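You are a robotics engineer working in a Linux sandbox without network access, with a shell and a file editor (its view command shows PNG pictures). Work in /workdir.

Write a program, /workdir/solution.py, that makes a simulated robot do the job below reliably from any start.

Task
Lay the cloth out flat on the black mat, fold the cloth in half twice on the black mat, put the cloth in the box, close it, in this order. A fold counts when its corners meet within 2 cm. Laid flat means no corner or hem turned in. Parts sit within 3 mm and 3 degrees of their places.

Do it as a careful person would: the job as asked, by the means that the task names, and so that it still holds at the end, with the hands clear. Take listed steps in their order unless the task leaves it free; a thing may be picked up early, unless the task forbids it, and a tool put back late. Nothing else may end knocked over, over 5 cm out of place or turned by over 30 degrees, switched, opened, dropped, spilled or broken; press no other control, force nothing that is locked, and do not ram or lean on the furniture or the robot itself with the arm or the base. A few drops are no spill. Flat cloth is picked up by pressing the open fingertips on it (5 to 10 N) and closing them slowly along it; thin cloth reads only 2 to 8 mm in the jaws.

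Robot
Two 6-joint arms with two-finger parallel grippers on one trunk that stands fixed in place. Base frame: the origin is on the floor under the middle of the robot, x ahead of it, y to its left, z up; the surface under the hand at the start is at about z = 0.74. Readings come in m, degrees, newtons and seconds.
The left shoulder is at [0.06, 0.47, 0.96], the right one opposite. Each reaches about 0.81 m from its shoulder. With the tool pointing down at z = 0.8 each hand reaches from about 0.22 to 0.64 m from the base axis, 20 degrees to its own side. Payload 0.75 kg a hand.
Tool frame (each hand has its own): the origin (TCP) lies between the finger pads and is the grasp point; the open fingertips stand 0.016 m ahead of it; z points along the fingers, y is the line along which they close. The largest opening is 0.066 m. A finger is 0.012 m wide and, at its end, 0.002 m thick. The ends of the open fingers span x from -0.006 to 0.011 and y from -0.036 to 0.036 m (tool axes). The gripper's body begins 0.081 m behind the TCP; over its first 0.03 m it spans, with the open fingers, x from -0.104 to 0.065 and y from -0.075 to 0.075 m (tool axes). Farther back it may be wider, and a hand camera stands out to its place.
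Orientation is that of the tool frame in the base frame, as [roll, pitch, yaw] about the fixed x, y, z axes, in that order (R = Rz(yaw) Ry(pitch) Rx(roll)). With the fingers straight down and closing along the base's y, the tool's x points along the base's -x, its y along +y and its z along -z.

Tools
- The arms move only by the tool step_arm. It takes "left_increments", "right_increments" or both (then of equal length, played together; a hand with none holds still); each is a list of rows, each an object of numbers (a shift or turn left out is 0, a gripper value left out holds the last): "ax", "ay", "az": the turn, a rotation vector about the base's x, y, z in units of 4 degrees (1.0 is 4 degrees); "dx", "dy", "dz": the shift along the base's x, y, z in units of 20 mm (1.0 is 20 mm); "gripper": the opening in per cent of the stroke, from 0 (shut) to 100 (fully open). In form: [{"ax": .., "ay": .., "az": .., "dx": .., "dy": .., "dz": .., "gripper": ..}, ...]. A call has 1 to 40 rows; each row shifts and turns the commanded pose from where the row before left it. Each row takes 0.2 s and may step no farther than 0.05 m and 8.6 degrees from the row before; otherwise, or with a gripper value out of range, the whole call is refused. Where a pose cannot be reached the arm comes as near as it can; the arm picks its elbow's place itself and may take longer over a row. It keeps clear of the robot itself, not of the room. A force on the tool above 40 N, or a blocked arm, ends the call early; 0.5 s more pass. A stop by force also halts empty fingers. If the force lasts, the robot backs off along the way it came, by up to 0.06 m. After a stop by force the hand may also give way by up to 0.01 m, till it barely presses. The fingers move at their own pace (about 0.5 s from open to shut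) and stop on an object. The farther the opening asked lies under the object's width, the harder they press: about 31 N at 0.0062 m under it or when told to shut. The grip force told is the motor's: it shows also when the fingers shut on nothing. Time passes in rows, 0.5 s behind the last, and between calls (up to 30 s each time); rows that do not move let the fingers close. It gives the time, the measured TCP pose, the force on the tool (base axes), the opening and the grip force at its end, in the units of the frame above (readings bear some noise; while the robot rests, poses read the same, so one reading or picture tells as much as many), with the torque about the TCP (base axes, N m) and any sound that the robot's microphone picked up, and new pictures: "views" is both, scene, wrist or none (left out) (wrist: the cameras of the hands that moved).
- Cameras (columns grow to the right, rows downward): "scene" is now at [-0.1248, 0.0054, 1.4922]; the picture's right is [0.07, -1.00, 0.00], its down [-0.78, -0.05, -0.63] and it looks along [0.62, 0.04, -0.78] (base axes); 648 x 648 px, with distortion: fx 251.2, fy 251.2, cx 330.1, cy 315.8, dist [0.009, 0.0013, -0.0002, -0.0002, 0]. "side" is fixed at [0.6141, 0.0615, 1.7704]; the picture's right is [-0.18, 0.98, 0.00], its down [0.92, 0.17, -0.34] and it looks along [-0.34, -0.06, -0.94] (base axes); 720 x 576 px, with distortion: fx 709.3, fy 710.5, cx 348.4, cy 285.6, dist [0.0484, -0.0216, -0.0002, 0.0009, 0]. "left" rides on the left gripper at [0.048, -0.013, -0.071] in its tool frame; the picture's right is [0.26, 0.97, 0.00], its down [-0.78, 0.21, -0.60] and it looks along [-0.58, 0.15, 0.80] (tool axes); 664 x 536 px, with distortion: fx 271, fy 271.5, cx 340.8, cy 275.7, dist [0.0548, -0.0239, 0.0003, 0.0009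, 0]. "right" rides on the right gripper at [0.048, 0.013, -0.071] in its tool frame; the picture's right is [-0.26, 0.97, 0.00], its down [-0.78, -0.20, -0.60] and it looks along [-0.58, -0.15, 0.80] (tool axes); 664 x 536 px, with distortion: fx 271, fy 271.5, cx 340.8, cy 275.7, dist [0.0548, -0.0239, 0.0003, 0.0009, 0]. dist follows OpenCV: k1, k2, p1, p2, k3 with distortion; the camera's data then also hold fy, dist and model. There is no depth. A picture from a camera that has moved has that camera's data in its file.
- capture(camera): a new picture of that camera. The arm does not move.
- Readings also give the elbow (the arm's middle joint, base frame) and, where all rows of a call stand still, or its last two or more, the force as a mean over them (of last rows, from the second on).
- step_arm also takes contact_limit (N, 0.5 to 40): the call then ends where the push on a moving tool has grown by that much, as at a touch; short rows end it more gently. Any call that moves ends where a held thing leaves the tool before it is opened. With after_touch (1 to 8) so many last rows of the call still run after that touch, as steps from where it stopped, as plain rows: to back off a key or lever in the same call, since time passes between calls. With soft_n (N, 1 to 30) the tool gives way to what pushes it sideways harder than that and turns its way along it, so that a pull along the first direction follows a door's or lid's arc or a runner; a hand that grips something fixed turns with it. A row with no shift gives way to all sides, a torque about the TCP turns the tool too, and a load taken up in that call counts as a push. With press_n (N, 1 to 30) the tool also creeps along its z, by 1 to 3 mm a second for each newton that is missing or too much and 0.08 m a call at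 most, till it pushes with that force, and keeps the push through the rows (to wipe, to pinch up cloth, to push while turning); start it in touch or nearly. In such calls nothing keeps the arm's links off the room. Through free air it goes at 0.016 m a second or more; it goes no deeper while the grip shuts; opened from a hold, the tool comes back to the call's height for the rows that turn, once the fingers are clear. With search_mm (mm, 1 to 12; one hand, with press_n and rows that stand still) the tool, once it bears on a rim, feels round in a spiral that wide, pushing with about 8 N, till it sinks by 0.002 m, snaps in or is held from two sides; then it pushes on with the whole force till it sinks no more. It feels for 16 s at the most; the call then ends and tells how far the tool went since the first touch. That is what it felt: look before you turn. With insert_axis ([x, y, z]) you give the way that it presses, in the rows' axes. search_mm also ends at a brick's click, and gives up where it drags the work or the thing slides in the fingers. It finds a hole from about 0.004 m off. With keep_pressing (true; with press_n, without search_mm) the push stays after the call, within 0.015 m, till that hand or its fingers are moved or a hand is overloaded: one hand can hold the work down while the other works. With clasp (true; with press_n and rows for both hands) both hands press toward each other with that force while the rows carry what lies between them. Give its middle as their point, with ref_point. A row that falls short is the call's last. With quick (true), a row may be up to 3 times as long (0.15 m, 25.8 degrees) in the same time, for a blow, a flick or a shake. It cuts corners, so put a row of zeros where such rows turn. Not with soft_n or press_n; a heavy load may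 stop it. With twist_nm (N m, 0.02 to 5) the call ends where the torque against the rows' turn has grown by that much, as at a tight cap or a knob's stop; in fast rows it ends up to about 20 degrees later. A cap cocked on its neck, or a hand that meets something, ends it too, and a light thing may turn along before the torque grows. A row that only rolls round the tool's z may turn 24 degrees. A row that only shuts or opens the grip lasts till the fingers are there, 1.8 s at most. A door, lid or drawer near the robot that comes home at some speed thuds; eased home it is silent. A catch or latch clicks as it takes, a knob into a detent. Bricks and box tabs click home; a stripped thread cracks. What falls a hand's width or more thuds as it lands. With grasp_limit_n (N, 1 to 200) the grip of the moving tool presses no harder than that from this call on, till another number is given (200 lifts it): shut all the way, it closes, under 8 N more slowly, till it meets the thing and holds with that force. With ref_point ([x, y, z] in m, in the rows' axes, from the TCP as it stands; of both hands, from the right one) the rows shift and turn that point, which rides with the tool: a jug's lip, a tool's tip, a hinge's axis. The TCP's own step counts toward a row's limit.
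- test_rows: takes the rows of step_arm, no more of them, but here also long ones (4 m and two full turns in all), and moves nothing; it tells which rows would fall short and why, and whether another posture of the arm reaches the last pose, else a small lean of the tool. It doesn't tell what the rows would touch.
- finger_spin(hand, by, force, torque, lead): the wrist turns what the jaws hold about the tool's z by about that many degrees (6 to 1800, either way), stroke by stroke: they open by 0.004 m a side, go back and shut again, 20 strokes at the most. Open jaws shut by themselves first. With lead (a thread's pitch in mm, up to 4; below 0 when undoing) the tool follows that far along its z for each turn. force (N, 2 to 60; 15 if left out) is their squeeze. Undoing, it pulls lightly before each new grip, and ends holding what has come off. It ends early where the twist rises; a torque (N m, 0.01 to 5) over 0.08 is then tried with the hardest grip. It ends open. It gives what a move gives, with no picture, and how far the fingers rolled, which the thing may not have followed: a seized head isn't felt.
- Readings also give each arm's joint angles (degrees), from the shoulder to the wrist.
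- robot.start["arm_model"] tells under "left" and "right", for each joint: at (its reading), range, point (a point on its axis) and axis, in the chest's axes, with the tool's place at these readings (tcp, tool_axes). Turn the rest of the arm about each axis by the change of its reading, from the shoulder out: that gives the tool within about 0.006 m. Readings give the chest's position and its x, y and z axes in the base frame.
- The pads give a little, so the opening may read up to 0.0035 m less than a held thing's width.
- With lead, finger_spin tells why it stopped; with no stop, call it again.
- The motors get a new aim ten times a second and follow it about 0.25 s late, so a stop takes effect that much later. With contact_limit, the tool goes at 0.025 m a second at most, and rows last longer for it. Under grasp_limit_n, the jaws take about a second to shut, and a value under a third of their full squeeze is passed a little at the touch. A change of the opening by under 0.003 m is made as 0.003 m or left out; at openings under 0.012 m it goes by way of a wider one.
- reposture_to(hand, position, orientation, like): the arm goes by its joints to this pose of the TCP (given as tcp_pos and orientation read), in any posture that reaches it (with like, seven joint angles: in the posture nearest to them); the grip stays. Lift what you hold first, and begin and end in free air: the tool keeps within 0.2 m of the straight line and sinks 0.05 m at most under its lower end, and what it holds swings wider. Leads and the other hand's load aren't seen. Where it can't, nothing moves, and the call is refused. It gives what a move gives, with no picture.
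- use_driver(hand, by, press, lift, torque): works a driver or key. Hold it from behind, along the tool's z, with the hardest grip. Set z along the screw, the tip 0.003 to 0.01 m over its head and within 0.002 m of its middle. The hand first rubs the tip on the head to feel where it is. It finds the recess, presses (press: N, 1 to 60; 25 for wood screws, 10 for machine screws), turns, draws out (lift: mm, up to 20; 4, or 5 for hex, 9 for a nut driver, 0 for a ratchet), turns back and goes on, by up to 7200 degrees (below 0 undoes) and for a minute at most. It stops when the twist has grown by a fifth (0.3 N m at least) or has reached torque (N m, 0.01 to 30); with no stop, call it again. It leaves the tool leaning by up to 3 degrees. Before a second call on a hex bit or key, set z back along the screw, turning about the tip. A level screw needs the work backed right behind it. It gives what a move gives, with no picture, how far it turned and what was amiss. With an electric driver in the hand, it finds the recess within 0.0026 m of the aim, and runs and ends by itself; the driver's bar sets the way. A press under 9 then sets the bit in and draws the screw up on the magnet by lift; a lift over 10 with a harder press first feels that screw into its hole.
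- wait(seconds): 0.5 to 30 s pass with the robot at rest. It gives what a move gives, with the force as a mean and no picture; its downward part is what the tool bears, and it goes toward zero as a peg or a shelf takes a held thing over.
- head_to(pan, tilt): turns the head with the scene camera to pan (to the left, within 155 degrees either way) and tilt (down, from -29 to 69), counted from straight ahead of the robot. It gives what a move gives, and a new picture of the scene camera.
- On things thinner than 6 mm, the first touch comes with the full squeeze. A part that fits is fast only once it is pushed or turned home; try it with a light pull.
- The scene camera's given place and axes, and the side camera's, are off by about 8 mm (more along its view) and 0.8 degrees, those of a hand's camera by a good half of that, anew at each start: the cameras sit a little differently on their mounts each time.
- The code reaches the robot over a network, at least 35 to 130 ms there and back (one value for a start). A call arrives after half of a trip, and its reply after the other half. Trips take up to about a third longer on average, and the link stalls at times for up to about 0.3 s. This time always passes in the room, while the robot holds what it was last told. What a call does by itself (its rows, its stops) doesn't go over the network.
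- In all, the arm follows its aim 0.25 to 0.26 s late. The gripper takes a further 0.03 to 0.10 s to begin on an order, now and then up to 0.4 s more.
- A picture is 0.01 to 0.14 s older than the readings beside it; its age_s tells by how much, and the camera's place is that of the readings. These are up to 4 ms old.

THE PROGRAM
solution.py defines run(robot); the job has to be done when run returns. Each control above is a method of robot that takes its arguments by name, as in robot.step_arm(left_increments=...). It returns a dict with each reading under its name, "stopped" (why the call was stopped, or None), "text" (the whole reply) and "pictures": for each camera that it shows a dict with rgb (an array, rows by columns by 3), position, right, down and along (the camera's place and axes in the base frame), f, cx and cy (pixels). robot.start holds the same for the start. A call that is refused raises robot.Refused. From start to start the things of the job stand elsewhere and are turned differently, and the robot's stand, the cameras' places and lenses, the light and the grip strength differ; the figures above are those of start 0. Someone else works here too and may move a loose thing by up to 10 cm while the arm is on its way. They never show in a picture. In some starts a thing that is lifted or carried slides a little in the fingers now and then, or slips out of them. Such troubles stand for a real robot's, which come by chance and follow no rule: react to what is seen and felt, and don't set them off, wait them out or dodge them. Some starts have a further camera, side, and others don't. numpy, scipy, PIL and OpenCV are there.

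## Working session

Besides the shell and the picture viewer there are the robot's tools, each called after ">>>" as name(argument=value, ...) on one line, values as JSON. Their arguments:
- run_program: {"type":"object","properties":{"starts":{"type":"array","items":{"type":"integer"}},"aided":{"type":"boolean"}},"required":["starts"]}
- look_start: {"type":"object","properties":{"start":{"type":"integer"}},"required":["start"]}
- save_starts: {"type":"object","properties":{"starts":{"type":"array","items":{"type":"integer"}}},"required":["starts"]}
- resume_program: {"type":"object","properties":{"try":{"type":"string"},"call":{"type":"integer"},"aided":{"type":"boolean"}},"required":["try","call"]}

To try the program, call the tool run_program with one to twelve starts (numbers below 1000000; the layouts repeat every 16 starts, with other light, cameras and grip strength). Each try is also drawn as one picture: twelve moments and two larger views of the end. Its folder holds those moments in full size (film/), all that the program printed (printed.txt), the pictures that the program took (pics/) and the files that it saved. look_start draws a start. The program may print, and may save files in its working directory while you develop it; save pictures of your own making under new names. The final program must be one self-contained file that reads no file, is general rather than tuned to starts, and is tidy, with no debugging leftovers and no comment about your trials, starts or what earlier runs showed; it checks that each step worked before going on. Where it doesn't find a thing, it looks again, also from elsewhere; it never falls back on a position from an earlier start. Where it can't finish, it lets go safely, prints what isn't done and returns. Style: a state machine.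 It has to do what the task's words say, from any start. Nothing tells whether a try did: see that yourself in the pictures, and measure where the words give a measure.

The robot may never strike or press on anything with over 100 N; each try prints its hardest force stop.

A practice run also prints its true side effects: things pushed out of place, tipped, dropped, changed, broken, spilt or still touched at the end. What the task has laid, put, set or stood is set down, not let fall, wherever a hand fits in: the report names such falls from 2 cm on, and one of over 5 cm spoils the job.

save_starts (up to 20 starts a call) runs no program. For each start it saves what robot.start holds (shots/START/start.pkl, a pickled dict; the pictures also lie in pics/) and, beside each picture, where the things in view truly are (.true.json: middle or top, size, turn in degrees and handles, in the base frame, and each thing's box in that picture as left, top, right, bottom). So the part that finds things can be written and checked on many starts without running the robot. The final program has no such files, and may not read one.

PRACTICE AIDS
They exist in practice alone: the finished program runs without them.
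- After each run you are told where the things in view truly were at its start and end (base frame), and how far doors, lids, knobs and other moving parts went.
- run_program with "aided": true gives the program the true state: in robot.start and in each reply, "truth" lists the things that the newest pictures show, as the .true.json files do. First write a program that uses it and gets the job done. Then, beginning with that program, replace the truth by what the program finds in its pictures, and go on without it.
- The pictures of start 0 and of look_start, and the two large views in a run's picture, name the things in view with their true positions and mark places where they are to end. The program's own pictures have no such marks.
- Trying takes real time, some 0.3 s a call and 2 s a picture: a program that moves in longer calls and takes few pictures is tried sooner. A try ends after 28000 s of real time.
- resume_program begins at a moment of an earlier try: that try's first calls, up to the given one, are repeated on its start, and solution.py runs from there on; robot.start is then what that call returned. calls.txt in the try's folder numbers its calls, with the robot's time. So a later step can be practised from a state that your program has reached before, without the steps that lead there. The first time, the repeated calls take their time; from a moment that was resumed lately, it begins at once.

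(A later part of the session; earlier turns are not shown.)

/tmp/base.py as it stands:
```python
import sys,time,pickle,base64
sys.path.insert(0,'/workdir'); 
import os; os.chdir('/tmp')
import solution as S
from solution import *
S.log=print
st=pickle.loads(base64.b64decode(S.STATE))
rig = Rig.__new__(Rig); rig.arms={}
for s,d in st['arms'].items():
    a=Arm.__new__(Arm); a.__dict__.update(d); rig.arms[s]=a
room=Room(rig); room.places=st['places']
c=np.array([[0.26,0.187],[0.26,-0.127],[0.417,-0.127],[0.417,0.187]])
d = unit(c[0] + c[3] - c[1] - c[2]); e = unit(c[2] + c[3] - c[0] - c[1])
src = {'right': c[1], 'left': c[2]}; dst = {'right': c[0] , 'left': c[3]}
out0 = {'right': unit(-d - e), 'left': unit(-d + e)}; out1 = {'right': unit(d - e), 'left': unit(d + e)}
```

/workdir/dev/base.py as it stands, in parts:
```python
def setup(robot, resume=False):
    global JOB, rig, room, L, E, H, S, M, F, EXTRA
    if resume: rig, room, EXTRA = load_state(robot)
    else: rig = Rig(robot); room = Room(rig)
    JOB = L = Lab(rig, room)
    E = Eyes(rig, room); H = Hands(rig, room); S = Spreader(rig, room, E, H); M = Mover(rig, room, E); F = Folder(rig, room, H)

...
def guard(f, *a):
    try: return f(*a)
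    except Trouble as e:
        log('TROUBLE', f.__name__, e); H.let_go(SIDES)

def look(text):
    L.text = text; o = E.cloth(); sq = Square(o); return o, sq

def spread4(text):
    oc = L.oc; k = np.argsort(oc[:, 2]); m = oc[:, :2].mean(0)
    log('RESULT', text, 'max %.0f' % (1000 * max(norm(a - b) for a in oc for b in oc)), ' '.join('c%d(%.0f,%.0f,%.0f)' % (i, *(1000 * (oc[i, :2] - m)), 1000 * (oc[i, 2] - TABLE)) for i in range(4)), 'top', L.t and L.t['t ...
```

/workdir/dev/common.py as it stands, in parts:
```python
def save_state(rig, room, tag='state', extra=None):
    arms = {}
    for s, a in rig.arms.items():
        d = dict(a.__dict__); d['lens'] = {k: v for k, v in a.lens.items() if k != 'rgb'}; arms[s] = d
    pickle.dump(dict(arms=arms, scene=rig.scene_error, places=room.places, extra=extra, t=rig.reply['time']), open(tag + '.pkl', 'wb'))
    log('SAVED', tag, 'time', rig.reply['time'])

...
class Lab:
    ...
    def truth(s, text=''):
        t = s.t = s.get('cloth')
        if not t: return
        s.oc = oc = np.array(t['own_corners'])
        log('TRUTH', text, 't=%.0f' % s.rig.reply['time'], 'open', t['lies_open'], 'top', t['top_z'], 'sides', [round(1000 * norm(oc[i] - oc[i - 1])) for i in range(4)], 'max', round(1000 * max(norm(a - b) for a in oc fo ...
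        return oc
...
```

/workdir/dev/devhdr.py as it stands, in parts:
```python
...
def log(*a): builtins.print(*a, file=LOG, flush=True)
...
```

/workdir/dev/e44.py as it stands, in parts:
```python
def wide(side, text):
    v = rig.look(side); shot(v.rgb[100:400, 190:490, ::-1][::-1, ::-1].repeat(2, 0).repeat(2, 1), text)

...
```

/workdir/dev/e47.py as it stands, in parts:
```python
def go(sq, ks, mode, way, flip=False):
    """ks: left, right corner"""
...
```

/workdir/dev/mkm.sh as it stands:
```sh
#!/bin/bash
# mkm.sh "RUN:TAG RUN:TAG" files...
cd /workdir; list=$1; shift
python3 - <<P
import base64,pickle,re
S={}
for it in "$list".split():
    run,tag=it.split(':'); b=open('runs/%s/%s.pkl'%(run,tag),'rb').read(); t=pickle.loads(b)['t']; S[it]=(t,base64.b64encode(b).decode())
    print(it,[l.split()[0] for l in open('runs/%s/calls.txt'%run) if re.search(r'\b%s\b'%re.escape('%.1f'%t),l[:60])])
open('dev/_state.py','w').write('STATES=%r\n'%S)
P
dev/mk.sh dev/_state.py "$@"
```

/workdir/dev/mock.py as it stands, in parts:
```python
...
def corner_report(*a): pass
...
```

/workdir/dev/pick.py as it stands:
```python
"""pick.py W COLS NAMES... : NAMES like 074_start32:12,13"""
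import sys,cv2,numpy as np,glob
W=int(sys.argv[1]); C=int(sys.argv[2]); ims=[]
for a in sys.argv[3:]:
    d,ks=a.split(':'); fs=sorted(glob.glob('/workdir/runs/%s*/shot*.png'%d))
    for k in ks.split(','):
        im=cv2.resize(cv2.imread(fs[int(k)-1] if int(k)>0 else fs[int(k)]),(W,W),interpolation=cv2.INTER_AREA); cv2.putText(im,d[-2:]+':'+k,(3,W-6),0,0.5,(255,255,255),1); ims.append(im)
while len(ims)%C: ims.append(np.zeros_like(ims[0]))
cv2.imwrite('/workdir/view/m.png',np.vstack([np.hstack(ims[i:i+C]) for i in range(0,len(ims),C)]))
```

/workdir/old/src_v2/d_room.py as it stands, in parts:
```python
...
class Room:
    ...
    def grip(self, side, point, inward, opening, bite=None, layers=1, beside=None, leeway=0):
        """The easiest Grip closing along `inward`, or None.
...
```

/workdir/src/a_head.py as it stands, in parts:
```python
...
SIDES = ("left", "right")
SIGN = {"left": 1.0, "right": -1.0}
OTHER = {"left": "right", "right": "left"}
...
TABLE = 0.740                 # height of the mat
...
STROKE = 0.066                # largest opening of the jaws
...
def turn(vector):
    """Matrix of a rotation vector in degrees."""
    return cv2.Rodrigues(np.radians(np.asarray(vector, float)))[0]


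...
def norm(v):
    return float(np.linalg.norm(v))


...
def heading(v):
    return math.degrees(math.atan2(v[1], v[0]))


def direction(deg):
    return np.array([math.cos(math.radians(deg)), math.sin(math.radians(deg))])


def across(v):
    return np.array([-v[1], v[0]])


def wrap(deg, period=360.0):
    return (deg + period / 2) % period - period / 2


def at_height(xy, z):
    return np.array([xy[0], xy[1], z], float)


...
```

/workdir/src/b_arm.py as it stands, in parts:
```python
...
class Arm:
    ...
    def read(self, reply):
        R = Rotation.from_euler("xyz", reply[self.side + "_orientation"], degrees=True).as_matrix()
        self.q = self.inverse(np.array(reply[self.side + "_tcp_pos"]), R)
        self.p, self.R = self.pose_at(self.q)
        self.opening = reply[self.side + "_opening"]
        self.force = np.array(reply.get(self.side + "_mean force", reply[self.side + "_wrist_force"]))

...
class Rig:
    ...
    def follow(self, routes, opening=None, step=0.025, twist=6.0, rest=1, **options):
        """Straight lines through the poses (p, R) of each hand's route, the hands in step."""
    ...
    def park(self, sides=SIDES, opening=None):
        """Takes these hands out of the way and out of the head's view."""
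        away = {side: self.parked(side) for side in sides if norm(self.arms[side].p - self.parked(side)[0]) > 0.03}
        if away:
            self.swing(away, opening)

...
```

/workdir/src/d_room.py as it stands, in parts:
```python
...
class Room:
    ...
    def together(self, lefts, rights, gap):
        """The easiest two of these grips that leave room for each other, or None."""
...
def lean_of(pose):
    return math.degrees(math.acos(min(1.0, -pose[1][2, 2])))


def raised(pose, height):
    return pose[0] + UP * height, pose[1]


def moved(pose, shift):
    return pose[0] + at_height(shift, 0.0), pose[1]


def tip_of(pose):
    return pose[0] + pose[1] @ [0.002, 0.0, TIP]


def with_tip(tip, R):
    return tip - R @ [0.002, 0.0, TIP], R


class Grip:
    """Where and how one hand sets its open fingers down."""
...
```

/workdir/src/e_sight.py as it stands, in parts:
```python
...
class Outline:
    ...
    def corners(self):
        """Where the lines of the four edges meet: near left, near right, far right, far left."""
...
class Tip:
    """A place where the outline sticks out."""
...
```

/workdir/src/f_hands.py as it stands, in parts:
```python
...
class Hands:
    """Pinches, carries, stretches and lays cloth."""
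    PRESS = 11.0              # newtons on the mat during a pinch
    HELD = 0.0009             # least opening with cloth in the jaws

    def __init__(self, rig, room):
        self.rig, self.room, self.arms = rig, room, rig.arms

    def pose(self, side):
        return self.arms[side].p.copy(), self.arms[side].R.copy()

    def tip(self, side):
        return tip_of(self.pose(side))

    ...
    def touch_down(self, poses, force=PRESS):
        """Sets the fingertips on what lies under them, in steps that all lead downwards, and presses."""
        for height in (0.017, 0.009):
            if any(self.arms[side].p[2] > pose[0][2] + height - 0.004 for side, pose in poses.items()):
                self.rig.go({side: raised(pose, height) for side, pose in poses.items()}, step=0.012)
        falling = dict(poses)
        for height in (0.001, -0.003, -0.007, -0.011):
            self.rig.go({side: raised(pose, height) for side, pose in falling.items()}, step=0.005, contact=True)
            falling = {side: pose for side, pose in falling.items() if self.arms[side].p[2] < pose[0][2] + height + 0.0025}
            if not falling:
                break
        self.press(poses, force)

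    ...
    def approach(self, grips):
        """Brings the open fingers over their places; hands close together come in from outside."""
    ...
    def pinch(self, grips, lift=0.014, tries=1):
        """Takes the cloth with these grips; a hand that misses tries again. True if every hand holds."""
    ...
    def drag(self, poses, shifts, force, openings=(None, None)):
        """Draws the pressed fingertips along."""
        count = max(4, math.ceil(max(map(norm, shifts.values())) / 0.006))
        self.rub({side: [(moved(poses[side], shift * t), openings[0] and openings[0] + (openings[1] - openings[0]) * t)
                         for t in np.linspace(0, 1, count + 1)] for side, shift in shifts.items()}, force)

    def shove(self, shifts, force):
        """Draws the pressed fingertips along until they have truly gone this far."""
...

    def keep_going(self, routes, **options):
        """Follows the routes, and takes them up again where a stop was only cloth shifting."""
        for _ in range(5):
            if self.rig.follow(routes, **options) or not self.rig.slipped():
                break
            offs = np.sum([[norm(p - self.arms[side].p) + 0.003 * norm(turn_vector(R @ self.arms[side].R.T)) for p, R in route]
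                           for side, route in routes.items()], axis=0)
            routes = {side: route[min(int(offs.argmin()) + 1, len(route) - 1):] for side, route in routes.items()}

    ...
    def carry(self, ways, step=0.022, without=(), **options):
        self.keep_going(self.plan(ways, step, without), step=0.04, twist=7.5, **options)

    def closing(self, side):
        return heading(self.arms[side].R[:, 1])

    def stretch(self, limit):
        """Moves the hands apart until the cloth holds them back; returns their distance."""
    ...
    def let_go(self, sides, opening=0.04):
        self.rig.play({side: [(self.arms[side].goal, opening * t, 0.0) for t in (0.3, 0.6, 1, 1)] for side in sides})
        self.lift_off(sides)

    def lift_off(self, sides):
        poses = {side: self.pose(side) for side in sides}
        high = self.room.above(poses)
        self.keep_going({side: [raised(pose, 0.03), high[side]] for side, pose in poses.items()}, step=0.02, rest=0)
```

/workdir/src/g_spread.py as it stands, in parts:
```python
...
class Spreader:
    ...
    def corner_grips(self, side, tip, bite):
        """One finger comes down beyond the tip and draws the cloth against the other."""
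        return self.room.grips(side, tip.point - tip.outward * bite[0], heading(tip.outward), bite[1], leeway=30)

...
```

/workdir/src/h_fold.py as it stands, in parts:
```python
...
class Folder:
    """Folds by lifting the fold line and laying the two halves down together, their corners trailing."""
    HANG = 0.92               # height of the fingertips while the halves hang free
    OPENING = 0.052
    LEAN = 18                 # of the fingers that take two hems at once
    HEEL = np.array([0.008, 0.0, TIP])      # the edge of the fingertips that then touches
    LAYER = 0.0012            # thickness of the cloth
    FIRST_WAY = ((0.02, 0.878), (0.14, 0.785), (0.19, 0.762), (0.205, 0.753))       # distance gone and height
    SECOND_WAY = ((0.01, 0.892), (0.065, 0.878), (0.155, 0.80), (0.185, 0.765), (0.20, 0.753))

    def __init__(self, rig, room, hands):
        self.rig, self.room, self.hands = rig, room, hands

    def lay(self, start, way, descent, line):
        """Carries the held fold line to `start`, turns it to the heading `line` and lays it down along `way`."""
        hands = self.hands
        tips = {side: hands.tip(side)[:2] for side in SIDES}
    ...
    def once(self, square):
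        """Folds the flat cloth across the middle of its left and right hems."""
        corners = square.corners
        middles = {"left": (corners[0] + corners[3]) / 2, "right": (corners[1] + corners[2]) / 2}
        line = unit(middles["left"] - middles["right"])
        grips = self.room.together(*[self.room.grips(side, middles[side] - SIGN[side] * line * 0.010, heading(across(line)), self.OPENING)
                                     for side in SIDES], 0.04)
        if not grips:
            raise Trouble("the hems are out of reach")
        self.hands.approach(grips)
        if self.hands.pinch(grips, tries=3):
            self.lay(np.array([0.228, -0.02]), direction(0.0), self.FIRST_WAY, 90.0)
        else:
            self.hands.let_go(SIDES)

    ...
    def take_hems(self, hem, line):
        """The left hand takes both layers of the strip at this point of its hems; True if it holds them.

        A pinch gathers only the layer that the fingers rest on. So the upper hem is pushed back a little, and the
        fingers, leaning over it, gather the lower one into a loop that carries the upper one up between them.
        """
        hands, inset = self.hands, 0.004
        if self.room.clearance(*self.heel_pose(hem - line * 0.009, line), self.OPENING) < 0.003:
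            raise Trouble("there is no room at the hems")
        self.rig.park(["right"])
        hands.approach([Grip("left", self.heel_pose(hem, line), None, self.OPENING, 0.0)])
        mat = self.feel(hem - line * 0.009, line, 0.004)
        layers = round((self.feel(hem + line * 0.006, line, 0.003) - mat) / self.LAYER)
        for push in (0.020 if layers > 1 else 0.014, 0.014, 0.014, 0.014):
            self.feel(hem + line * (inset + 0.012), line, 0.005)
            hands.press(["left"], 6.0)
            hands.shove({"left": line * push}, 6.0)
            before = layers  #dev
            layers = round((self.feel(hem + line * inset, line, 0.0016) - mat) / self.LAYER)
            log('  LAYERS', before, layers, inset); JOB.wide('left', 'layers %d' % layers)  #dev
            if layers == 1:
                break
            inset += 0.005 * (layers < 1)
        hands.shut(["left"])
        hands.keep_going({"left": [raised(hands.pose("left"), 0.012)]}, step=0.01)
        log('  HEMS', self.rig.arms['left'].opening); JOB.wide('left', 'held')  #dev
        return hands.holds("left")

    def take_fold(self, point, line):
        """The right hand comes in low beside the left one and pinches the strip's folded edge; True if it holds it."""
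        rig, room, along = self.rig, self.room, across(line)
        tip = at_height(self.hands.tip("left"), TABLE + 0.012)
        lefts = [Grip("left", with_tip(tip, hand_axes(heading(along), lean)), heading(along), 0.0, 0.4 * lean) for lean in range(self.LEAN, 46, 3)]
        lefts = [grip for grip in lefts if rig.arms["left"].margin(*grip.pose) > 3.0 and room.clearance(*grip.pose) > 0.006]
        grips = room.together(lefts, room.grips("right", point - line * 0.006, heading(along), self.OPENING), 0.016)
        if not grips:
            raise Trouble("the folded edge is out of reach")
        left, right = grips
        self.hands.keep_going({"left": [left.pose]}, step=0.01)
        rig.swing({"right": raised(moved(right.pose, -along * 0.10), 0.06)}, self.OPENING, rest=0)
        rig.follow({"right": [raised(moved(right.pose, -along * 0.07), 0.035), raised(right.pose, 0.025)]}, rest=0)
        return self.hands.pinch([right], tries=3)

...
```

```bash
cd /workdir; grep -v "^  LANDED" runs/076_start32/log.txt | cut -c1-220; python3 dev/pick.py 260 8 076_start32:3,4,5,6,7,8,9,10,11,12,13,14,15,16,17,18,19,20,21,22,23,24,25,26
```

```text
STATE 074_start32:fold_once1 346.1
TRUTH look 1 flat t=356 open 1.0 top 0.76 sides [292, 301, 308, 302] max 439 [[0.27, 0.145, 0.753], [0.265, -0.156, 0.741], [0.572, -0.174, 0.741], [0.561, 0.127, 0.76]]
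SQUARE [313. 318. 319. 311.] skew 5 share 1.005 ragged 2 blunt [ 7. 14.  6. 13.]
CORNERS start k0=c0 in6 lat4 z13 b7 | k1=c1 in14 lat1 z1 b14 | k2=c2 in3 lat-0 z1 b6 | k3=c3 in20 lat2 z20 b13
GO edge 1 [(90, 18), (90, 12)]
  PINCH {'left': (0.0042, 18), 'right': (0.0019, 12)}
SPAN 0.23943131138165907
TRUTH hang t=382 open 0.15 top 1.09 sides [282, 299, 256, 254] max 385 [[0.382, 0.171, 0.814], [0.398, -0.127, 0.794], [0.42, -0.132, 1.049], [0.41, 0.118, 1.09]]
TRUTH laid t=390 open 0.9 top 0.762 sides [268, 300, 285, 226] max 385 [[0.305, 0.167, 0.751], [0.284, -0.132, 0.741], [0.568, -0.114, 0.741], [0.567, 0.111, 0.762]]
TRUTH look 2 edge t=411 open 0.93 top 0.765 sides [274, 304, 286, 228] max 393 [[0.304, 0.167, 0.751], [0.285, -0.136, 0.741], [0.569, -0.099, 0.741], [0.575, 0.128, 0.763]]
SQUARE [321. 309. 289. 308.] skew 8 share 0.932 ragged 8 blunt [12. 13. 32.  6.]
CORNERS edge k0=c0 in12 lat2 z11 b12 | k1=c1 in13 lat2 z1 b13 | k2=c2 in50 lat-24 z1 b32 | k3=c3 in25 lat-9 z23 b6
GO diag -1 [(-50, 0), (223, 0)]
   STOP t=432 stopped in row 3 (left hand): the held thing left the tool; the commanded pose is now the measured one
  PINCH {'left': (0.0, 0), 'right': (0.0019, 0)}
TRUTH look 3 diag t=447 open 0.93 top 0.765 sides [277, 300, 290, 225] max 388 [[0.3, 0.164, 0.749], [0.285, -0.136, 0.741], [0.573, -0.101, 0.741], [0.573, 0.123, 0.765]]
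SQUARE [331. 315. 283. 306.] skew 2 share 0.939 ragged 9 blunt [14. 22. 20. 15.]
CORNERS diag k0=c0 in13 lat-1 z9 b14 | k1=c1 in22 lat6 z1 b22 | k2=c2 in41 lat-19 z1 b20 | k3=c3 in28 lat-3 z25 b15
GO edge -1 [(88, 24), (88, 24)]
  PINCH {'left': (0.0023, 24), 'right': (0.0019, 24)}
SPAN 0.21706079516446744
TRUTH hang t=474 open 0.16 top 1.093 sides [276, 293, 250, 228] max 372 [[0.392, 0.17, 0.824], [0.411, -0.122, 0.803], [0.42, -0.113, 1.053], [0.411, 0.111, 1.093]]
TRUTH laid t=484 open 0.75 top 0.78 sides [233, 297, 236, 226] max 353 [[0.501, 0.157, 0.741], [0.521, -0.139, 0.752], [0.286, -0.123, 0.744], [0.278, 0.1, 0.78]]
TRUTH look 4 edge t=504 open 0.78 top 0.771 sides [231, 298, 244, 267] max 381 [[0.501, 0.158, 0.741], [0.521, -0.139, 0.752], [0.278, -0.151, 0.742], [0.275, 0.115, 0.759]]
SQUARE [291. 270. 273. 263.] skew 25 share 0.788 ragged 33 blunt [ 3.  2. 11.  8.]
CORNERS edge k0=c3 in30 lat-18 z19 b3 | k1=c2 in6 lat-19 z2 b2 | k2=c1 in16 lat-3 z12 b11 | k3=c0 in-4 lat-48 z1 b8Traceback (most recent call last):
  File "/workdir/dev/pick.py", line 7, in <module>
    im=cv2.resize(cv2.imread(fs[int(k)-1] if int(k)>0 else fs[int(k)]),(W,W),interpolation=cv2.INTER_AREA); cv2.putText(im,d[-2:]+':'+k,(3,W-6),0,0.5,(255,255,255),1); ims.append(im)
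                             ~~^^^^^^^^^^
IndexError: list index out of range
```

View /workdir/view/m.png

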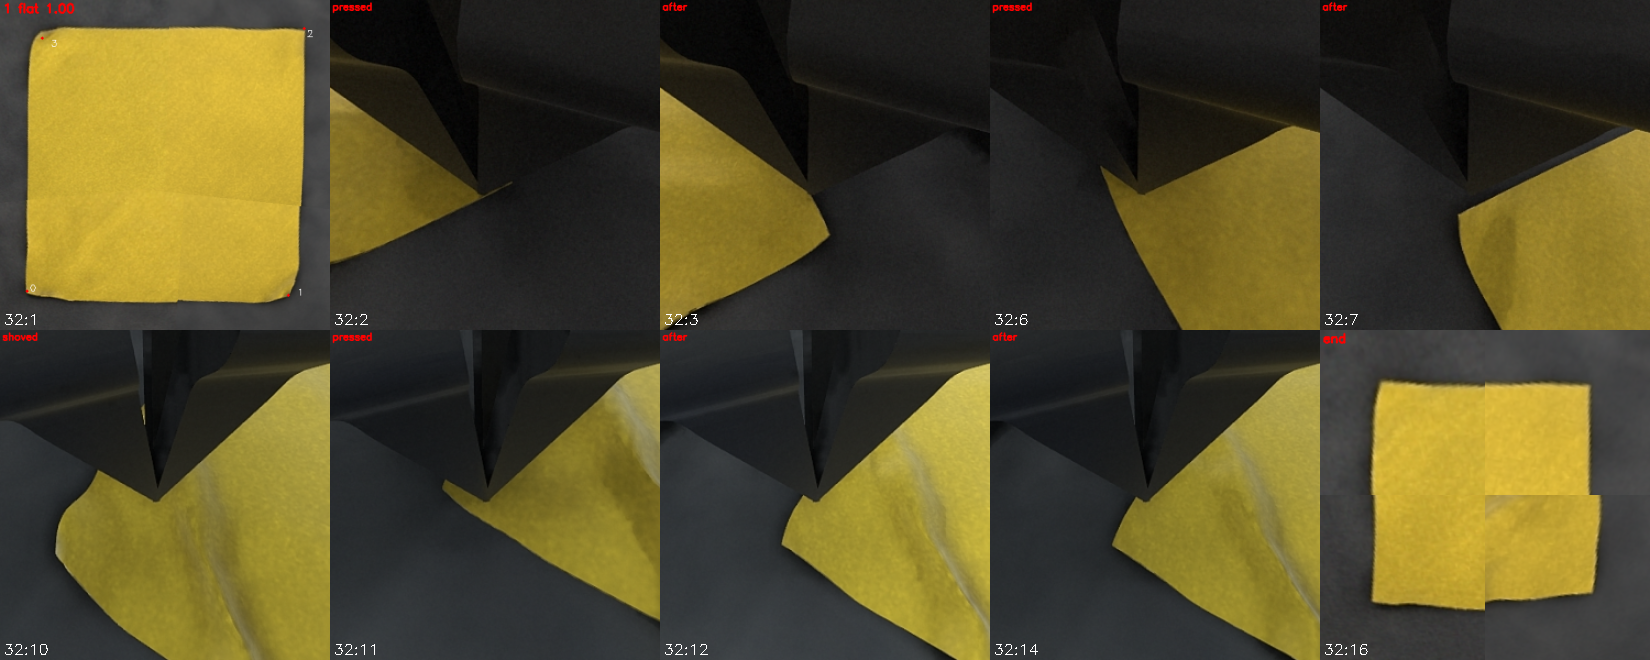

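```bash
cd /workdir; ls runs/076_start32 | grep -c shot; python3 dev/pick.py 280 6 076_start32:3,4,5,6,7,8,9,10,11,13,14,15,16,17,18,19,20
```

```text
20
```

View /workdir/view/m.png

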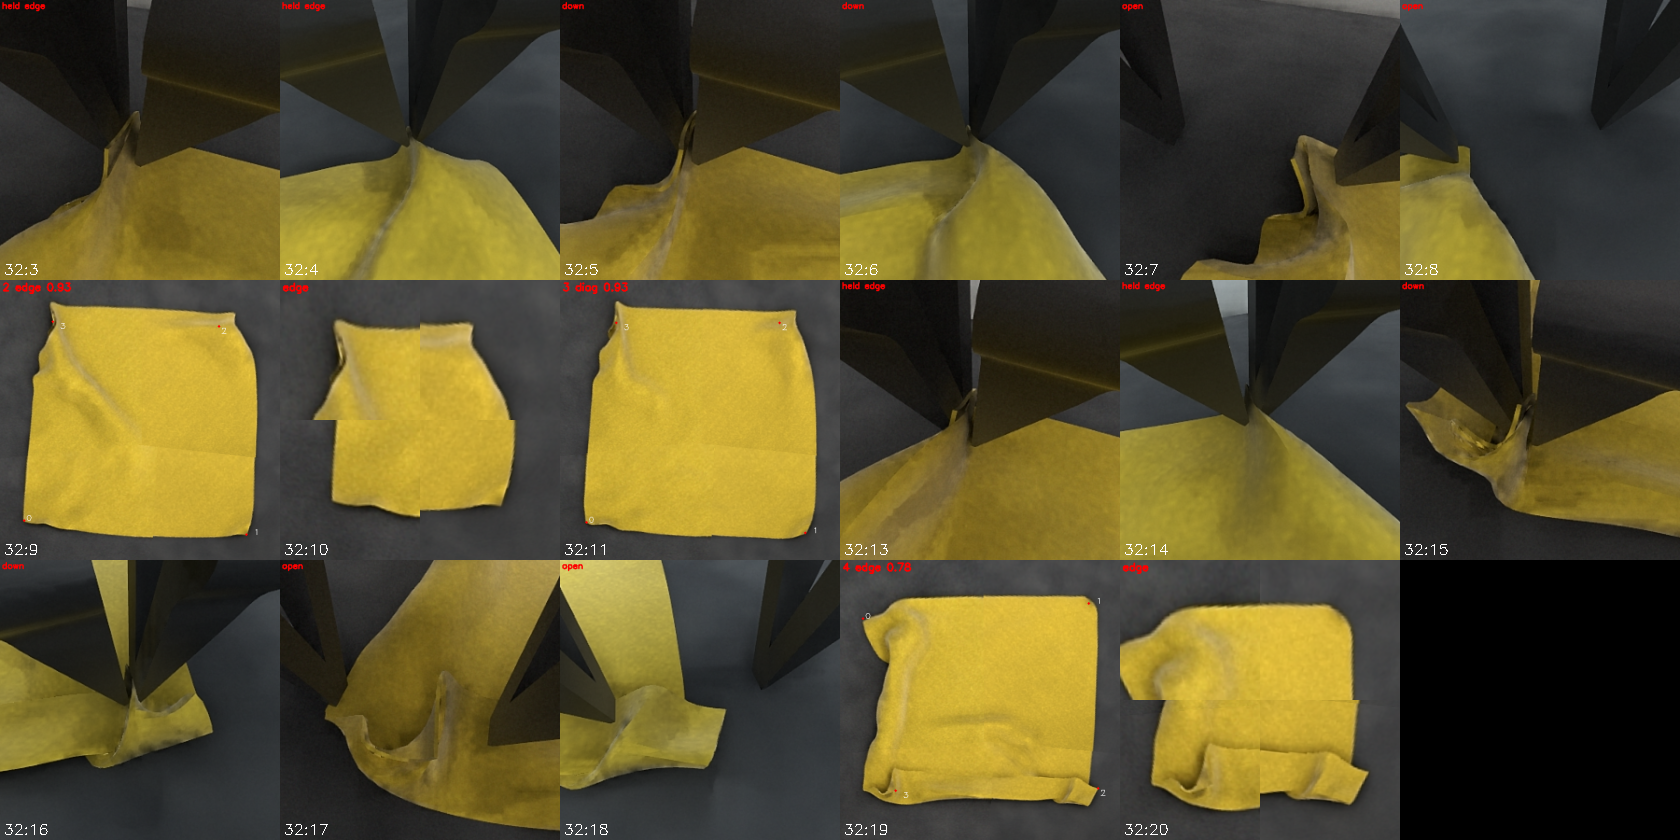

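```bash
cd /workdir; cp old/src_v7/f_hands.py src/f_hands.py; python3 - <<'E'
p='src/f_hands.py'; s=open(p).read()
s=s.replace('''        for height in (0.017, 0.009):
            self.rig.go({side: raised(pose, height) for side, pose in poses.items()}, step=0.012)
''','''        for height in (0.017, 0.009):
            if any(self.arms[side].p[2] > pose[0][2] + height - 0.004 for side, pose in poses.items()):
                self.rig.go({side: raised(pose, height) for side, pose in poses.items()}, step=0.012)
''')
open(p,'w').write(s)
E
cat > dev/e48.py <<'E'
def iron(sq, ks, force=3.0, start=0.065):
    """ks: left corner, right corner of one diagonal"""
    ks = dict(zip(SIDES, ks)); out = {s: sq.outward[k] for s, k in ks.items()}
    ends = {s: room.grips(s, sq.corners[k] + out[s] * 0.006, heading(out[s]), 0.0, leeway=30)[0] for s, k in ks.items()}
    poses = {s: moved(g.pose, -out[s] * (start + 0.006)) for s, g in ends.items()}
    log('IRON', ks, [(round(g.closing), round(lean_of(g.pose))) for g in ends.values()])
    H.approach([Grip(s, p, None, 0.0, 0) for s, p in poses.items()])
    for s in SIDES:
        H.touch_down({OTHER[s]: poses[OTHER[s]]}, 10.0)
        if H.tip(s)[2] < TABLE + 0.01: rig.go({s: raised(H.pose(s), 0.012)})
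        H.touch_down({s: poses[s]}, force)
        H.drag({s: poses[s]}, {s: out[s] * (start + 0.006)}, force); L.wide(s, 'ironed'); L.truth('ironed ' + s)
        rig.follow({s: [raised(H.pose(s), 0.035), raised(poses[s], 0.035)]})
    H.lift_off(SIDES)

def flip(sq, ks, way):
    tips = {s: Tip(0, OUTLINE.rim[np.linalg.norm(OUTLINE.rim - sq.corners[k], axis=1).argmin()], sq.outward[k], 0) for s, k in zip(SIDES, ks)}
    grips = room.together(*[S.corner_grips(s, tips[s], S.SHALLOW) for s in SIDES], 0.04)
    H.approach(grips)
    if not H.pinch(grips, lift=0.02, tries=2): H.let_go(SIDES); return
    for s in SIDES: L.wide(s, 'held')
    final = {s: -direction(SIGN[s] * (90 - 45 * way)) for s in SIDES}
    first = {s: H.closing(s) for s in SIDES}; twist = {s: wrap(heading(final[s]) - heading(tips[s].outward)) for s in SIDES}
    span = H.span() - 0.02
    start, end = (0.23, 0.585) if way > 0 else (0.66, 0.285)
    H.carry({s: [(at_height(H.tip(s), 0.84), first[s]), ((0.36, SIGN[s] * span / 2, 1.08), first[s] + twist[s] / 2)] for s in SIDES})
    span = H.stretch(0.40); log('SPAN', span); span -= 0.010; L.truth('hang')
    course = ((start, 1.075, 0.5), (start + way * 0.01, 1.045, 0.5), (start + way * 0.10, 1.005, 0.6), (end - way * 0.11, 0.83, 1), (end - way * 0.04, 0.775, 1), (end, 0.752, 1))
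    H.carry({s: [((x, -0.005 + SIGN[s] * span / 2, z), first[s] + twist[s] * t) for x, z, t in course] for s in SIDES})
    L.truth('laid')
    for s in SIDES: L.wide(s, 'laid')
    H.let_go(SIDES)

def run(robot):
    global OUTLINE
    setup(robot, True)
    OUTLINE, sq = look('flat'); corner_report(OUTLINE, sq, 'start')
    guard(flip, sq, (0, 1), 1); o, sq = look('flipped'); corner_report(o, sq, 'flipped')
    save_state(rig, room, 'flipped')
    for ks in ((0, 2), (3, 1)): guard(iron, sq, ks)
    o, sq = look('ironed'); corner_report(o, sq, 'ironed')
    save_state(rig, room, 'ironed')
E
dev/mkm.sh "074_start32:fold_once1" dev/base.py dev/e48.py
```

```text
074_start32:fold_once1 ['200']
built
```

>>> resume_program(try="074_start32", call=200, aided=true)

```text
start 32: the program ran to its end; ended at 507 s after 122 calls; force stops 0; side effects: none; picture: runs/077_start32/film.png
truly, at the start (base frame, m): cloth middle [0.454, 0.008, 0.764], its own corners [[0.368, 0.081, 0.741], [0.45, -0.004, 0.741], [0.454, -0.095, 0.751], [0.493, 0.087, 0.741]], 21% lying open; black mat top [0.483, 0.03, 0.74], turned -90.0 degrees; box top [0.416, 0.294, 0.744], turned -4.0 degrees; cloth box middle [0.416, 0.294, 0.77], turned -4.0 degrees; box lid middle [0.383, -0.254, 0.759], turned 94.0 degrees
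truly, at the end (base frame, m): cloth middle [0.462, -0.005, 0.742], its own corners [[0.618, 0.158, 0.741], [0.609, -0.15, 0.751], [0.308, -0.166, 0.747], [0.307, 0.135, 0.744]], 93% lying open; black mat top [0.483, 0.03, 0.74], turned -90.0 degrees; box top [0.413, 0.389, 0.744], turned -4.0 degrees; cloth box middle [0.413, 0.389, 0.77], turned -4.0 degrees; box lid middle [0.362, -0.468, 0.759], turned 90.0 degrees
```

```bash
cd /workdir; grep -v "^  LANDED" runs/077_start32/log.txt | cut -c1-220; python3 dev/pick.py 280 6 077_start32:$(seq -s, 3 $(ls runs/077_start32 | grep -c shot))
```

```text
STATE 074_start32:fold_once1 346.1
TRUTH look 1 flat t=356 open 1.0 top 0.76 sides [292, 301, 308, 302] max 439 [[0.27, 0.145, 0.753], [0.265, -0.156, 0.741], [0.572, -0.174, 0.741], [0.561, 0.127, 0.76]]
SQUARE [311. 318. 320. 312.] skew 3 share 1.005 ragged 2 blunt [ 6. 14.  5. 14.]
CORNERS start k0=c0 in5 lat6 z13 b6 | k1=c1 in14 lat1 z1 b14 | k2=c2 in3 lat-0 z1 b5 | k3=c3 in21 lat3 z20 b14
  PINCH {'left': (0.0015, 0), 'right': (0.0019, 0)}
SPAN 0.29937373778502313
TRUTH hang t=384 open 0.09 top 1.096 sides [305, 303, 282, 300] max 444 [[0.359, 0.159, 1.094], [0.356, -0.144, 1.084], [0.328, -0.177, 0.805], [0.357, 0.121, 0.791]]
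TRUTH laid t=392 open 0.97 top 0.773 sides [271, 287, 291, 309] max 415 [[0.573, 0.141, 0.756], [0.588, -0.146, 0.758], [0.298, -0.17, 0.747], [0.302, 0.139, 0.741]]
TRUTH look 2 flipped t=406 open 0.98 top 0.755 sides [286, 301, 305, 308] max 429 [[0.588, 0.147, 0.741], [0.603, -0.153, 0.751], [0.298, -0.169, 0.749], [0.302, 0.139, 0.741]]
SQUARE [320. 319. 312. 312.] skew 4 share 1.004 ragged 4 blunt [11.  7. 10. 19.]
CORNERS flipped k0=c3 in12 lat-1 z1 b11 | k1=c2 in5 lat-1 z9 b7 | k2=c1 in17 lat-3 z11 b10 | k3=c0 in12 lat-14 z1 b19
SAVED flipped time 406.1
IRON {'left': 0, 'right': 2} [(-45, 0), (136, 18)]
TRUTH ironed left t=429 open 0.95 top 0.752 sides [304, 300, 304, 301] max 434 [[0.593, 0.148, 0.741], [0.601, -0.152, 0.751], [0.297, -0.152, 0.751], [0.289, 0.149, 0.74]]
TRUTH ironed right t=446 open 0.94 top 0.752 sides [307, 299, 301, 310] max 441 [[0.599, 0.141, 0.741], [0.612, -0.158, 0.751], [0.311, -0.163, 0.75], [0.292, 0.146, 0.743]]
IRON {'left': 3, 'right': 1} [(45, 18), (225, 0)]
TRUTH ironed left t=474 open 0.98 top 0.757 sides [314, 310, 306, 311] max 451 [[0.624, 0.165, 0.741], [0.619, -0.145, 0.751], [0.313, -0.161, 0.757], [0.31, 0.15, 0.743]]
TRUTH ironed right t=492 open 0.93 top 0.751 sides [313, 308, 301, 301] max 449 [[0.619, 0.158, 0.741], [0.609, -0.15, 0.751], [0.308, -0.166, 0.747], [0.307, 0.135, 0.744]]
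TRUTH look 3 ironed t=506 open 0.93 top 0.751 sides [312, 308, 301, 301] max 448 [[0.618, 0.158, 0.741], [0.609, -0.15, 0.751], [0.308, -0.166, 0.747], [0.307, 0.135, 0.744]]
SQUARE [294. 287. 312. 315.] skew 23 share 0.938 ragged 4 blunt [3. 5. 2. 5.]
CORNERS ironed k0=c3 in2 lat3 z4 b3 | k1=c2 in-12 lat4 z7 b5 | k2=c1 in-1 lat-3 z11 b2 | k3=c0 in1 lat1 z1 b5
SAVED ironed time 506.2
```

View /workdir/view/m.png

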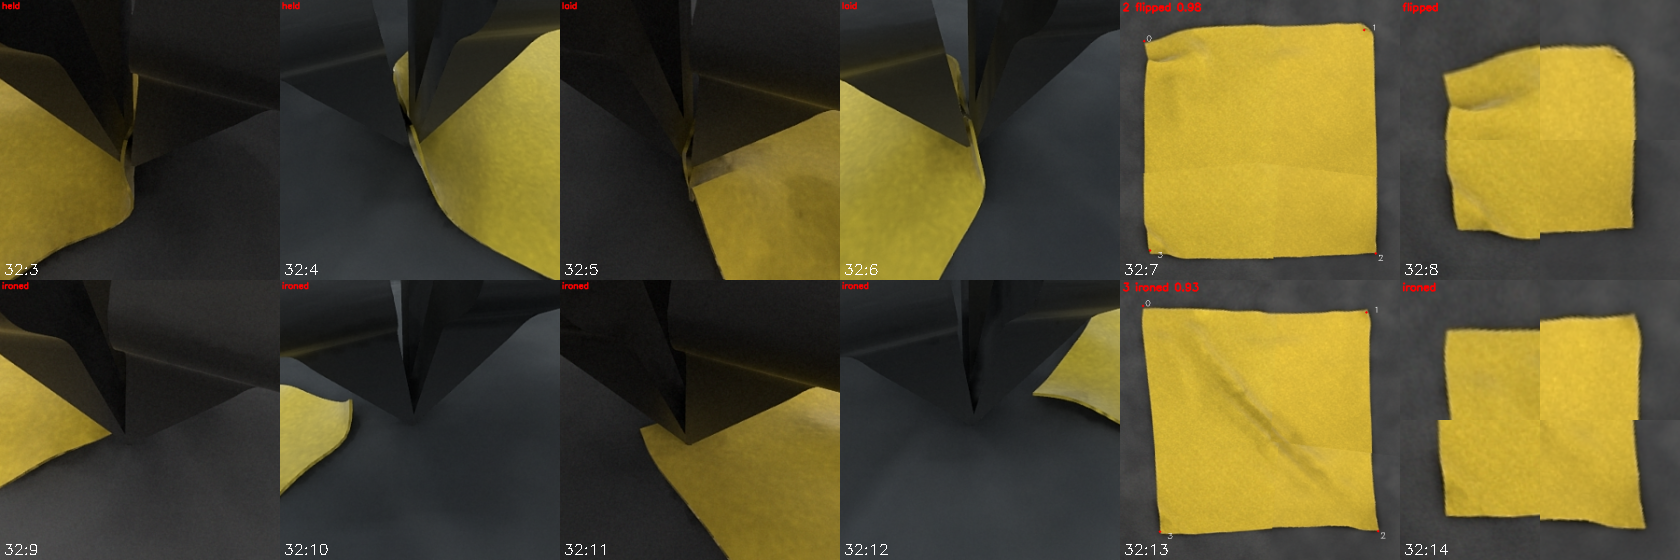

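```bash
cd /workdir; python3 - <<'E'
p='src/f_hands.py'; s=open(p).read()
s=s.replace('''    def keep_going(self, routes, **options):''','''    def iron(self, corners, reach=0.058, tug=0.003):
        """Flattens corners = {side: (point, outward)}: one finger holds the cloth down while the other slides out over the tip."""
        wide, grips = STROKE - 0.002, {}
        for side, (point, out) in corners.items():
            options = self.room.grips(side, point - out * (reach - wide / 2), heading(out), wide, leeway=15)
            if options:
                grips[side] = options[0]
        if not grips:
            return
        outs = {side: direction(grip.closing) * np.sign(direction(grip.closing) @ corners[side][1]) for side, grip in grips.items()}
        ends = {side: with_tip(tip_of(grip.pose), turn(at_height(across(outs[side]), 0.0) * -self.TILT) @ grip.pose[1]) for side, grip in grips.items()}
        poses = {side: moved(pose, -outs[side] * (wide - 0.012) / 2) for side, pose in ends.items()}
        self.rig.park([side for side in SIDES if side not in grips])
        self.approach([Grip(side, pose, None, 0.012, 0.0) for side, pose in poses.items()])
        self.touch_down(poses, 9.0)
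        shifts = {side: (ends[side][0] - poses[side][0])[:2] for side in poses}
        goals = {side: self.arms[side].p[:2] + shifts[side] + outs[side] * tug for side in poses}
        self.drag(poses, shifts, 9.0, (0.012, wide))
        for side in poses: JOB.wide(side, 'ironed')  #dev
        lacks = {side: (goals[side] - self.arms[side].p[:2]) @ outs[side] for side in poses}
        log('  IRON', {k: (round(g.closing), round(lean_of(g.pose)), round(1000 * lacks[k], 1)) for k, g in grips.items()})  #dev
        self.shove({side: outs[side] * lack for side, lack in lacks.items() if lack > 0.001}, 9.0)
        self.lift_off(list(poses))

    def keep_going(self, routes, **options):''')
s=s.replace('''    HELD = 0.0009 ''','''    TILT = 0.7                # degrees by which the finger that irons is raised over the one that holds
    HELD = 0.0009 ''')
open(p,'w').write(s)
p='src/h_fold.py'; s=open(p).read()
s=s.replace("FIRST_WAY = ((0.02, 0.878), (0.14, 0.785), (0.19, 0.762), (0.205, 0.753))","FIRST_WAY = ((0.005, 0.890), (0.125, 0.860), (0.215, 0.79), (0.24, 0.765), (0.25, 0.753))")
s=s.replace("SECOND_WAY = ((0.01, 0.892), (0.065, 0.878), (0.155, 0.80), (0.185, 0.765), (0.20, 0.753))","SECOND_WAY = ((0.005, 0.892), (0.13, 0.860), (0.22, 0.79), (0.245, 0.765), (0.255, 0.753))")
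s=s.replace("np.array([0.228, -0.02])","np.array([0.218, -0.025])")
s=s.replace("self.OPENING), 0.016)","self.OPENING), 0.026)")
s=s.replace("hands, inset = self.hands, 0.004","hands, inset = self.hands, 0.0035")
s=s.replace("for push in (0.020 if layers > 1 else 0.014, 0.014, 0.014, 0.014):","for push in (0.015 if layers > 1 else 0.009, 0.008, 0.008, 0.010, 0.012):")
s=s.replace("LEAN = 18 ","LEAN = 22 ")
open(p,'w').write(s)
E
cat > dev/e49.py <<'E'
def run(robot):
    setup(robot, True)
    o, sq = look('flat'); corner_report(o, sq, 'start')
    for ks in ((0, 2), (3, 1)): guard(H.iron, {s: (sq.corners[k], sq.outward[k]) for s, k in zip(SIDES, ks)})
    o, sq = look('ironed'); corner_report(o, sq, 'ironed'); save_state(rig, room, 'ironed')
    guard(F.once, sq); o, sq = look('strip'); save_state(rig, room, 'strip')
    guard(F.twice, o, sq); o, sq = look('packet'); spread4('packet'); save_state(rig, room, 'packet')
    guard(H.iron, {'left': (sq.corners[0], sq.outward[0])}, 0.055, 0.0); L.truth('ironed'); spread4('ironed')
E
dev/mkm.sh "074_start32:fold_once1" dev/base.py dev/e49.py
```

```text
074_start32:fold_once1 ['200']
built
```

>>> resume_program(try="074_start32", call=200, aided=true)

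```text
start 32: the program ran to its end; ended at 561 s after 152 calls; force stops 0; side effects: none; picture: runs/078_start32/film.png
truly, at the start (base frame, m): cloth middle [0.454, 0.008, 0.764], its own corners [[0.368, 0.081, 0.741], [0.45, -0.004, 0.741], [0.454, -0.095, 0.751], [0.493, 0.087, 0.741]], 21% lying open; black mat top [0.483, 0.03, 0.74], turned -90.0 degrees; box top [0.416, 0.294, 0.744], turned -4.0 degrees; cloth box middle [0.416, 0.294, 0.77], turned -4.0 degrees; box lid middle [0.383, -0.254, 0.759], turned 94.0 degrees
truly, at the end (base frame, m): cloth middle [0.393, -0.03, 0.746], its own corners [[0.304, 0.117, 0.745], [0.334, -0.177, 0.741], [0.325, -0.171, 0.741], [0.329, 0.111, 0.741]], 42% lying open; black mat top [0.483, 0.03, 0.74], turned -90.0 degrees; box top [0.413, 0.389, 0.744], turned -4.0 degrees; cloth box middle [0.413, 0.389, 0.77], turned -4.0 degrees; box lid middle [0.362, -0.468, 0.759], turned 90.0 degrees
```

```bash
cd /workdir; grep -v "^  LANDED" runs/078_start32/log.txt | cut -c1-220; python3 dev/pick.py 280 6 078_start32:$(seq -s, 3 $(ls runs/078_start32 | grep -c shot))
```

```text
STATE 074_start32:fold_once1 346.1
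TRUTH look 1 flat t=356 open 1.0 top 0.76 sides [292, 301, 308, 302] max 439 [[0.27, 0.145, 0.753], [0.265, -0.156, 0.741], [0.572, -0.174, 0.741], [0.561, 0.127, 0.76]]
SQUARE [313. 318. 320. 313.] skew 7 share 1.007 ragged 2 blunt [ 8. 13.  7. 13.]
CORNERS start k0=c0 in7 lat5 z13 b8 | k1=c1 in13 lat1 z1 b13 | k2=c2 in4 lat-1 z1 b7 | k3=c3 in20 lat2 z20 b13
  IRON {'left': (-46, 0, np.float64(2.2)), 'right': (134, 6, np.float64(3.3))}
  IRON {'left': (45, 12, np.float64(1.8)), 'right': (224, 0, np.float64(-1.3))}
TRUTH look 2 ironed t=415 open 0.94 top 0.752 sides [308, 299, 302, 311] max 447 [[0.257, 0.116, 0.75], [0.244, -0.183, 0.741], [0.546, -0.182, 0.743], [0.565, 0.128, 0.747]]
SQUARE [293. 290. 317. 309.] skew 41 share 0.936 ragged 5 blunt [3. 4. 2. 8.]
CORNERS ironed k0=c0 in-4 lat0 z10 b3 | k1=c1 in-6 lat2 z1 b4 | k2=c2 in-5 lat-3 z3 b2 | k3=c3 in7 lat4 z7 b8
SAVED ironed time 414.9
   STOP t=428 stopped in row 1 (right hand): the held thing left the tool; the commanded pose is now the measured one
  PINCH {'left': (0.0023, 0), 'right': (0.0023, 0)}
TRUTH hang [0.0023, 0.0023] t=442 open 0.1 top 0.932 sides [24, 310, 9, 310] max 318 [[0.204, 0.126, 0.778], [0.218, -0.184, 0.777], [0.219, -0.176, 0.774], [0.227, 0.134, 0.78]]
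TRUTH laid [0.0023, 0.0023] t=449 open 0.48 top 0.767 sides [22, 314, 6, 317] max 322 [[0.329, 0.127, 0.761], [0.325, -0.186, 0.741], [0.328, -0.181, 0.742], [0.333, 0.136, 0.741]]
TRUTH look 3 strip t=461 open 0.5 top 0.761 sides [22, 314, 6, 317] max 322 [[0.33, 0.127, 0.761], [0.325, -0.186, 0.741], [0.328, -0.181, 0.742], [0.333, 0.136, 0.741]]
SQUARE [325. 158. 310. 160.] skew 4 share 0.513 ragged 5 blunt [9. 7. 0. 1.]
SAVED strip time 461.1
  FEEL [ 0.8 -1. ] 3.2 [ 1.   2.6 12.8]
  FEEL [ 1.4 -2.5] 5.6 [-2.8  9.9  9.9]
  FEEL [-0.4 -0.8] 5.48 [1.8 4.1 9.5]
  FEEL [ 1.  -2.4] 4.6 [-2.2  7.  11. ]
  LAYERS 2 1 0.0035
  HEMS 0.0019
  PINCH {'right': (0.0027, 12)}
   STOP t=526 row 2 (row 2: the arm would meet the other arm; short by 0.005 m and 4.0 degrees)
TROUBLE twice an arm fell short of its way
TRUTH look 4 packet t=541 open 0.4 top 0.772 sides [25, 273, 11, 280] max 286 [[0.334, 0.095, 0.762], [0.334, -0.177, 0.741], [0.325, -0.171, 0.741], [0.333, 0.109, 0.741]]
SQUARE [289. 160. 276. 143.] skew 1 share 0.398 ragged 42 blunt [ 6. 10.  2. 54.]
RESULT packet max 286 c0(3,131,22) c1(3,-141,1) c2(-7,-135,1) c3(2,145,1) top 0.772 open 0.4
SAVED packet time 541.0
  IRON {'left': (-46, 0, np.float64(-0.7))}
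TRUTH ironed t=561 open 0.42 top 0.771 sides [26, 296, 11, 282] max 296 [[0.304, 0.117, 0.745], [0.334, -0.177, 0.741], [0.325, -0.171, 0.741], [0.329, 0.111, 0.741]]
RESULT ironed max 296 c0(-19,147,5) c1(11,-147,1) c2(2,-141,1) c3(6,141,1) top 0.771 open 0.42
```

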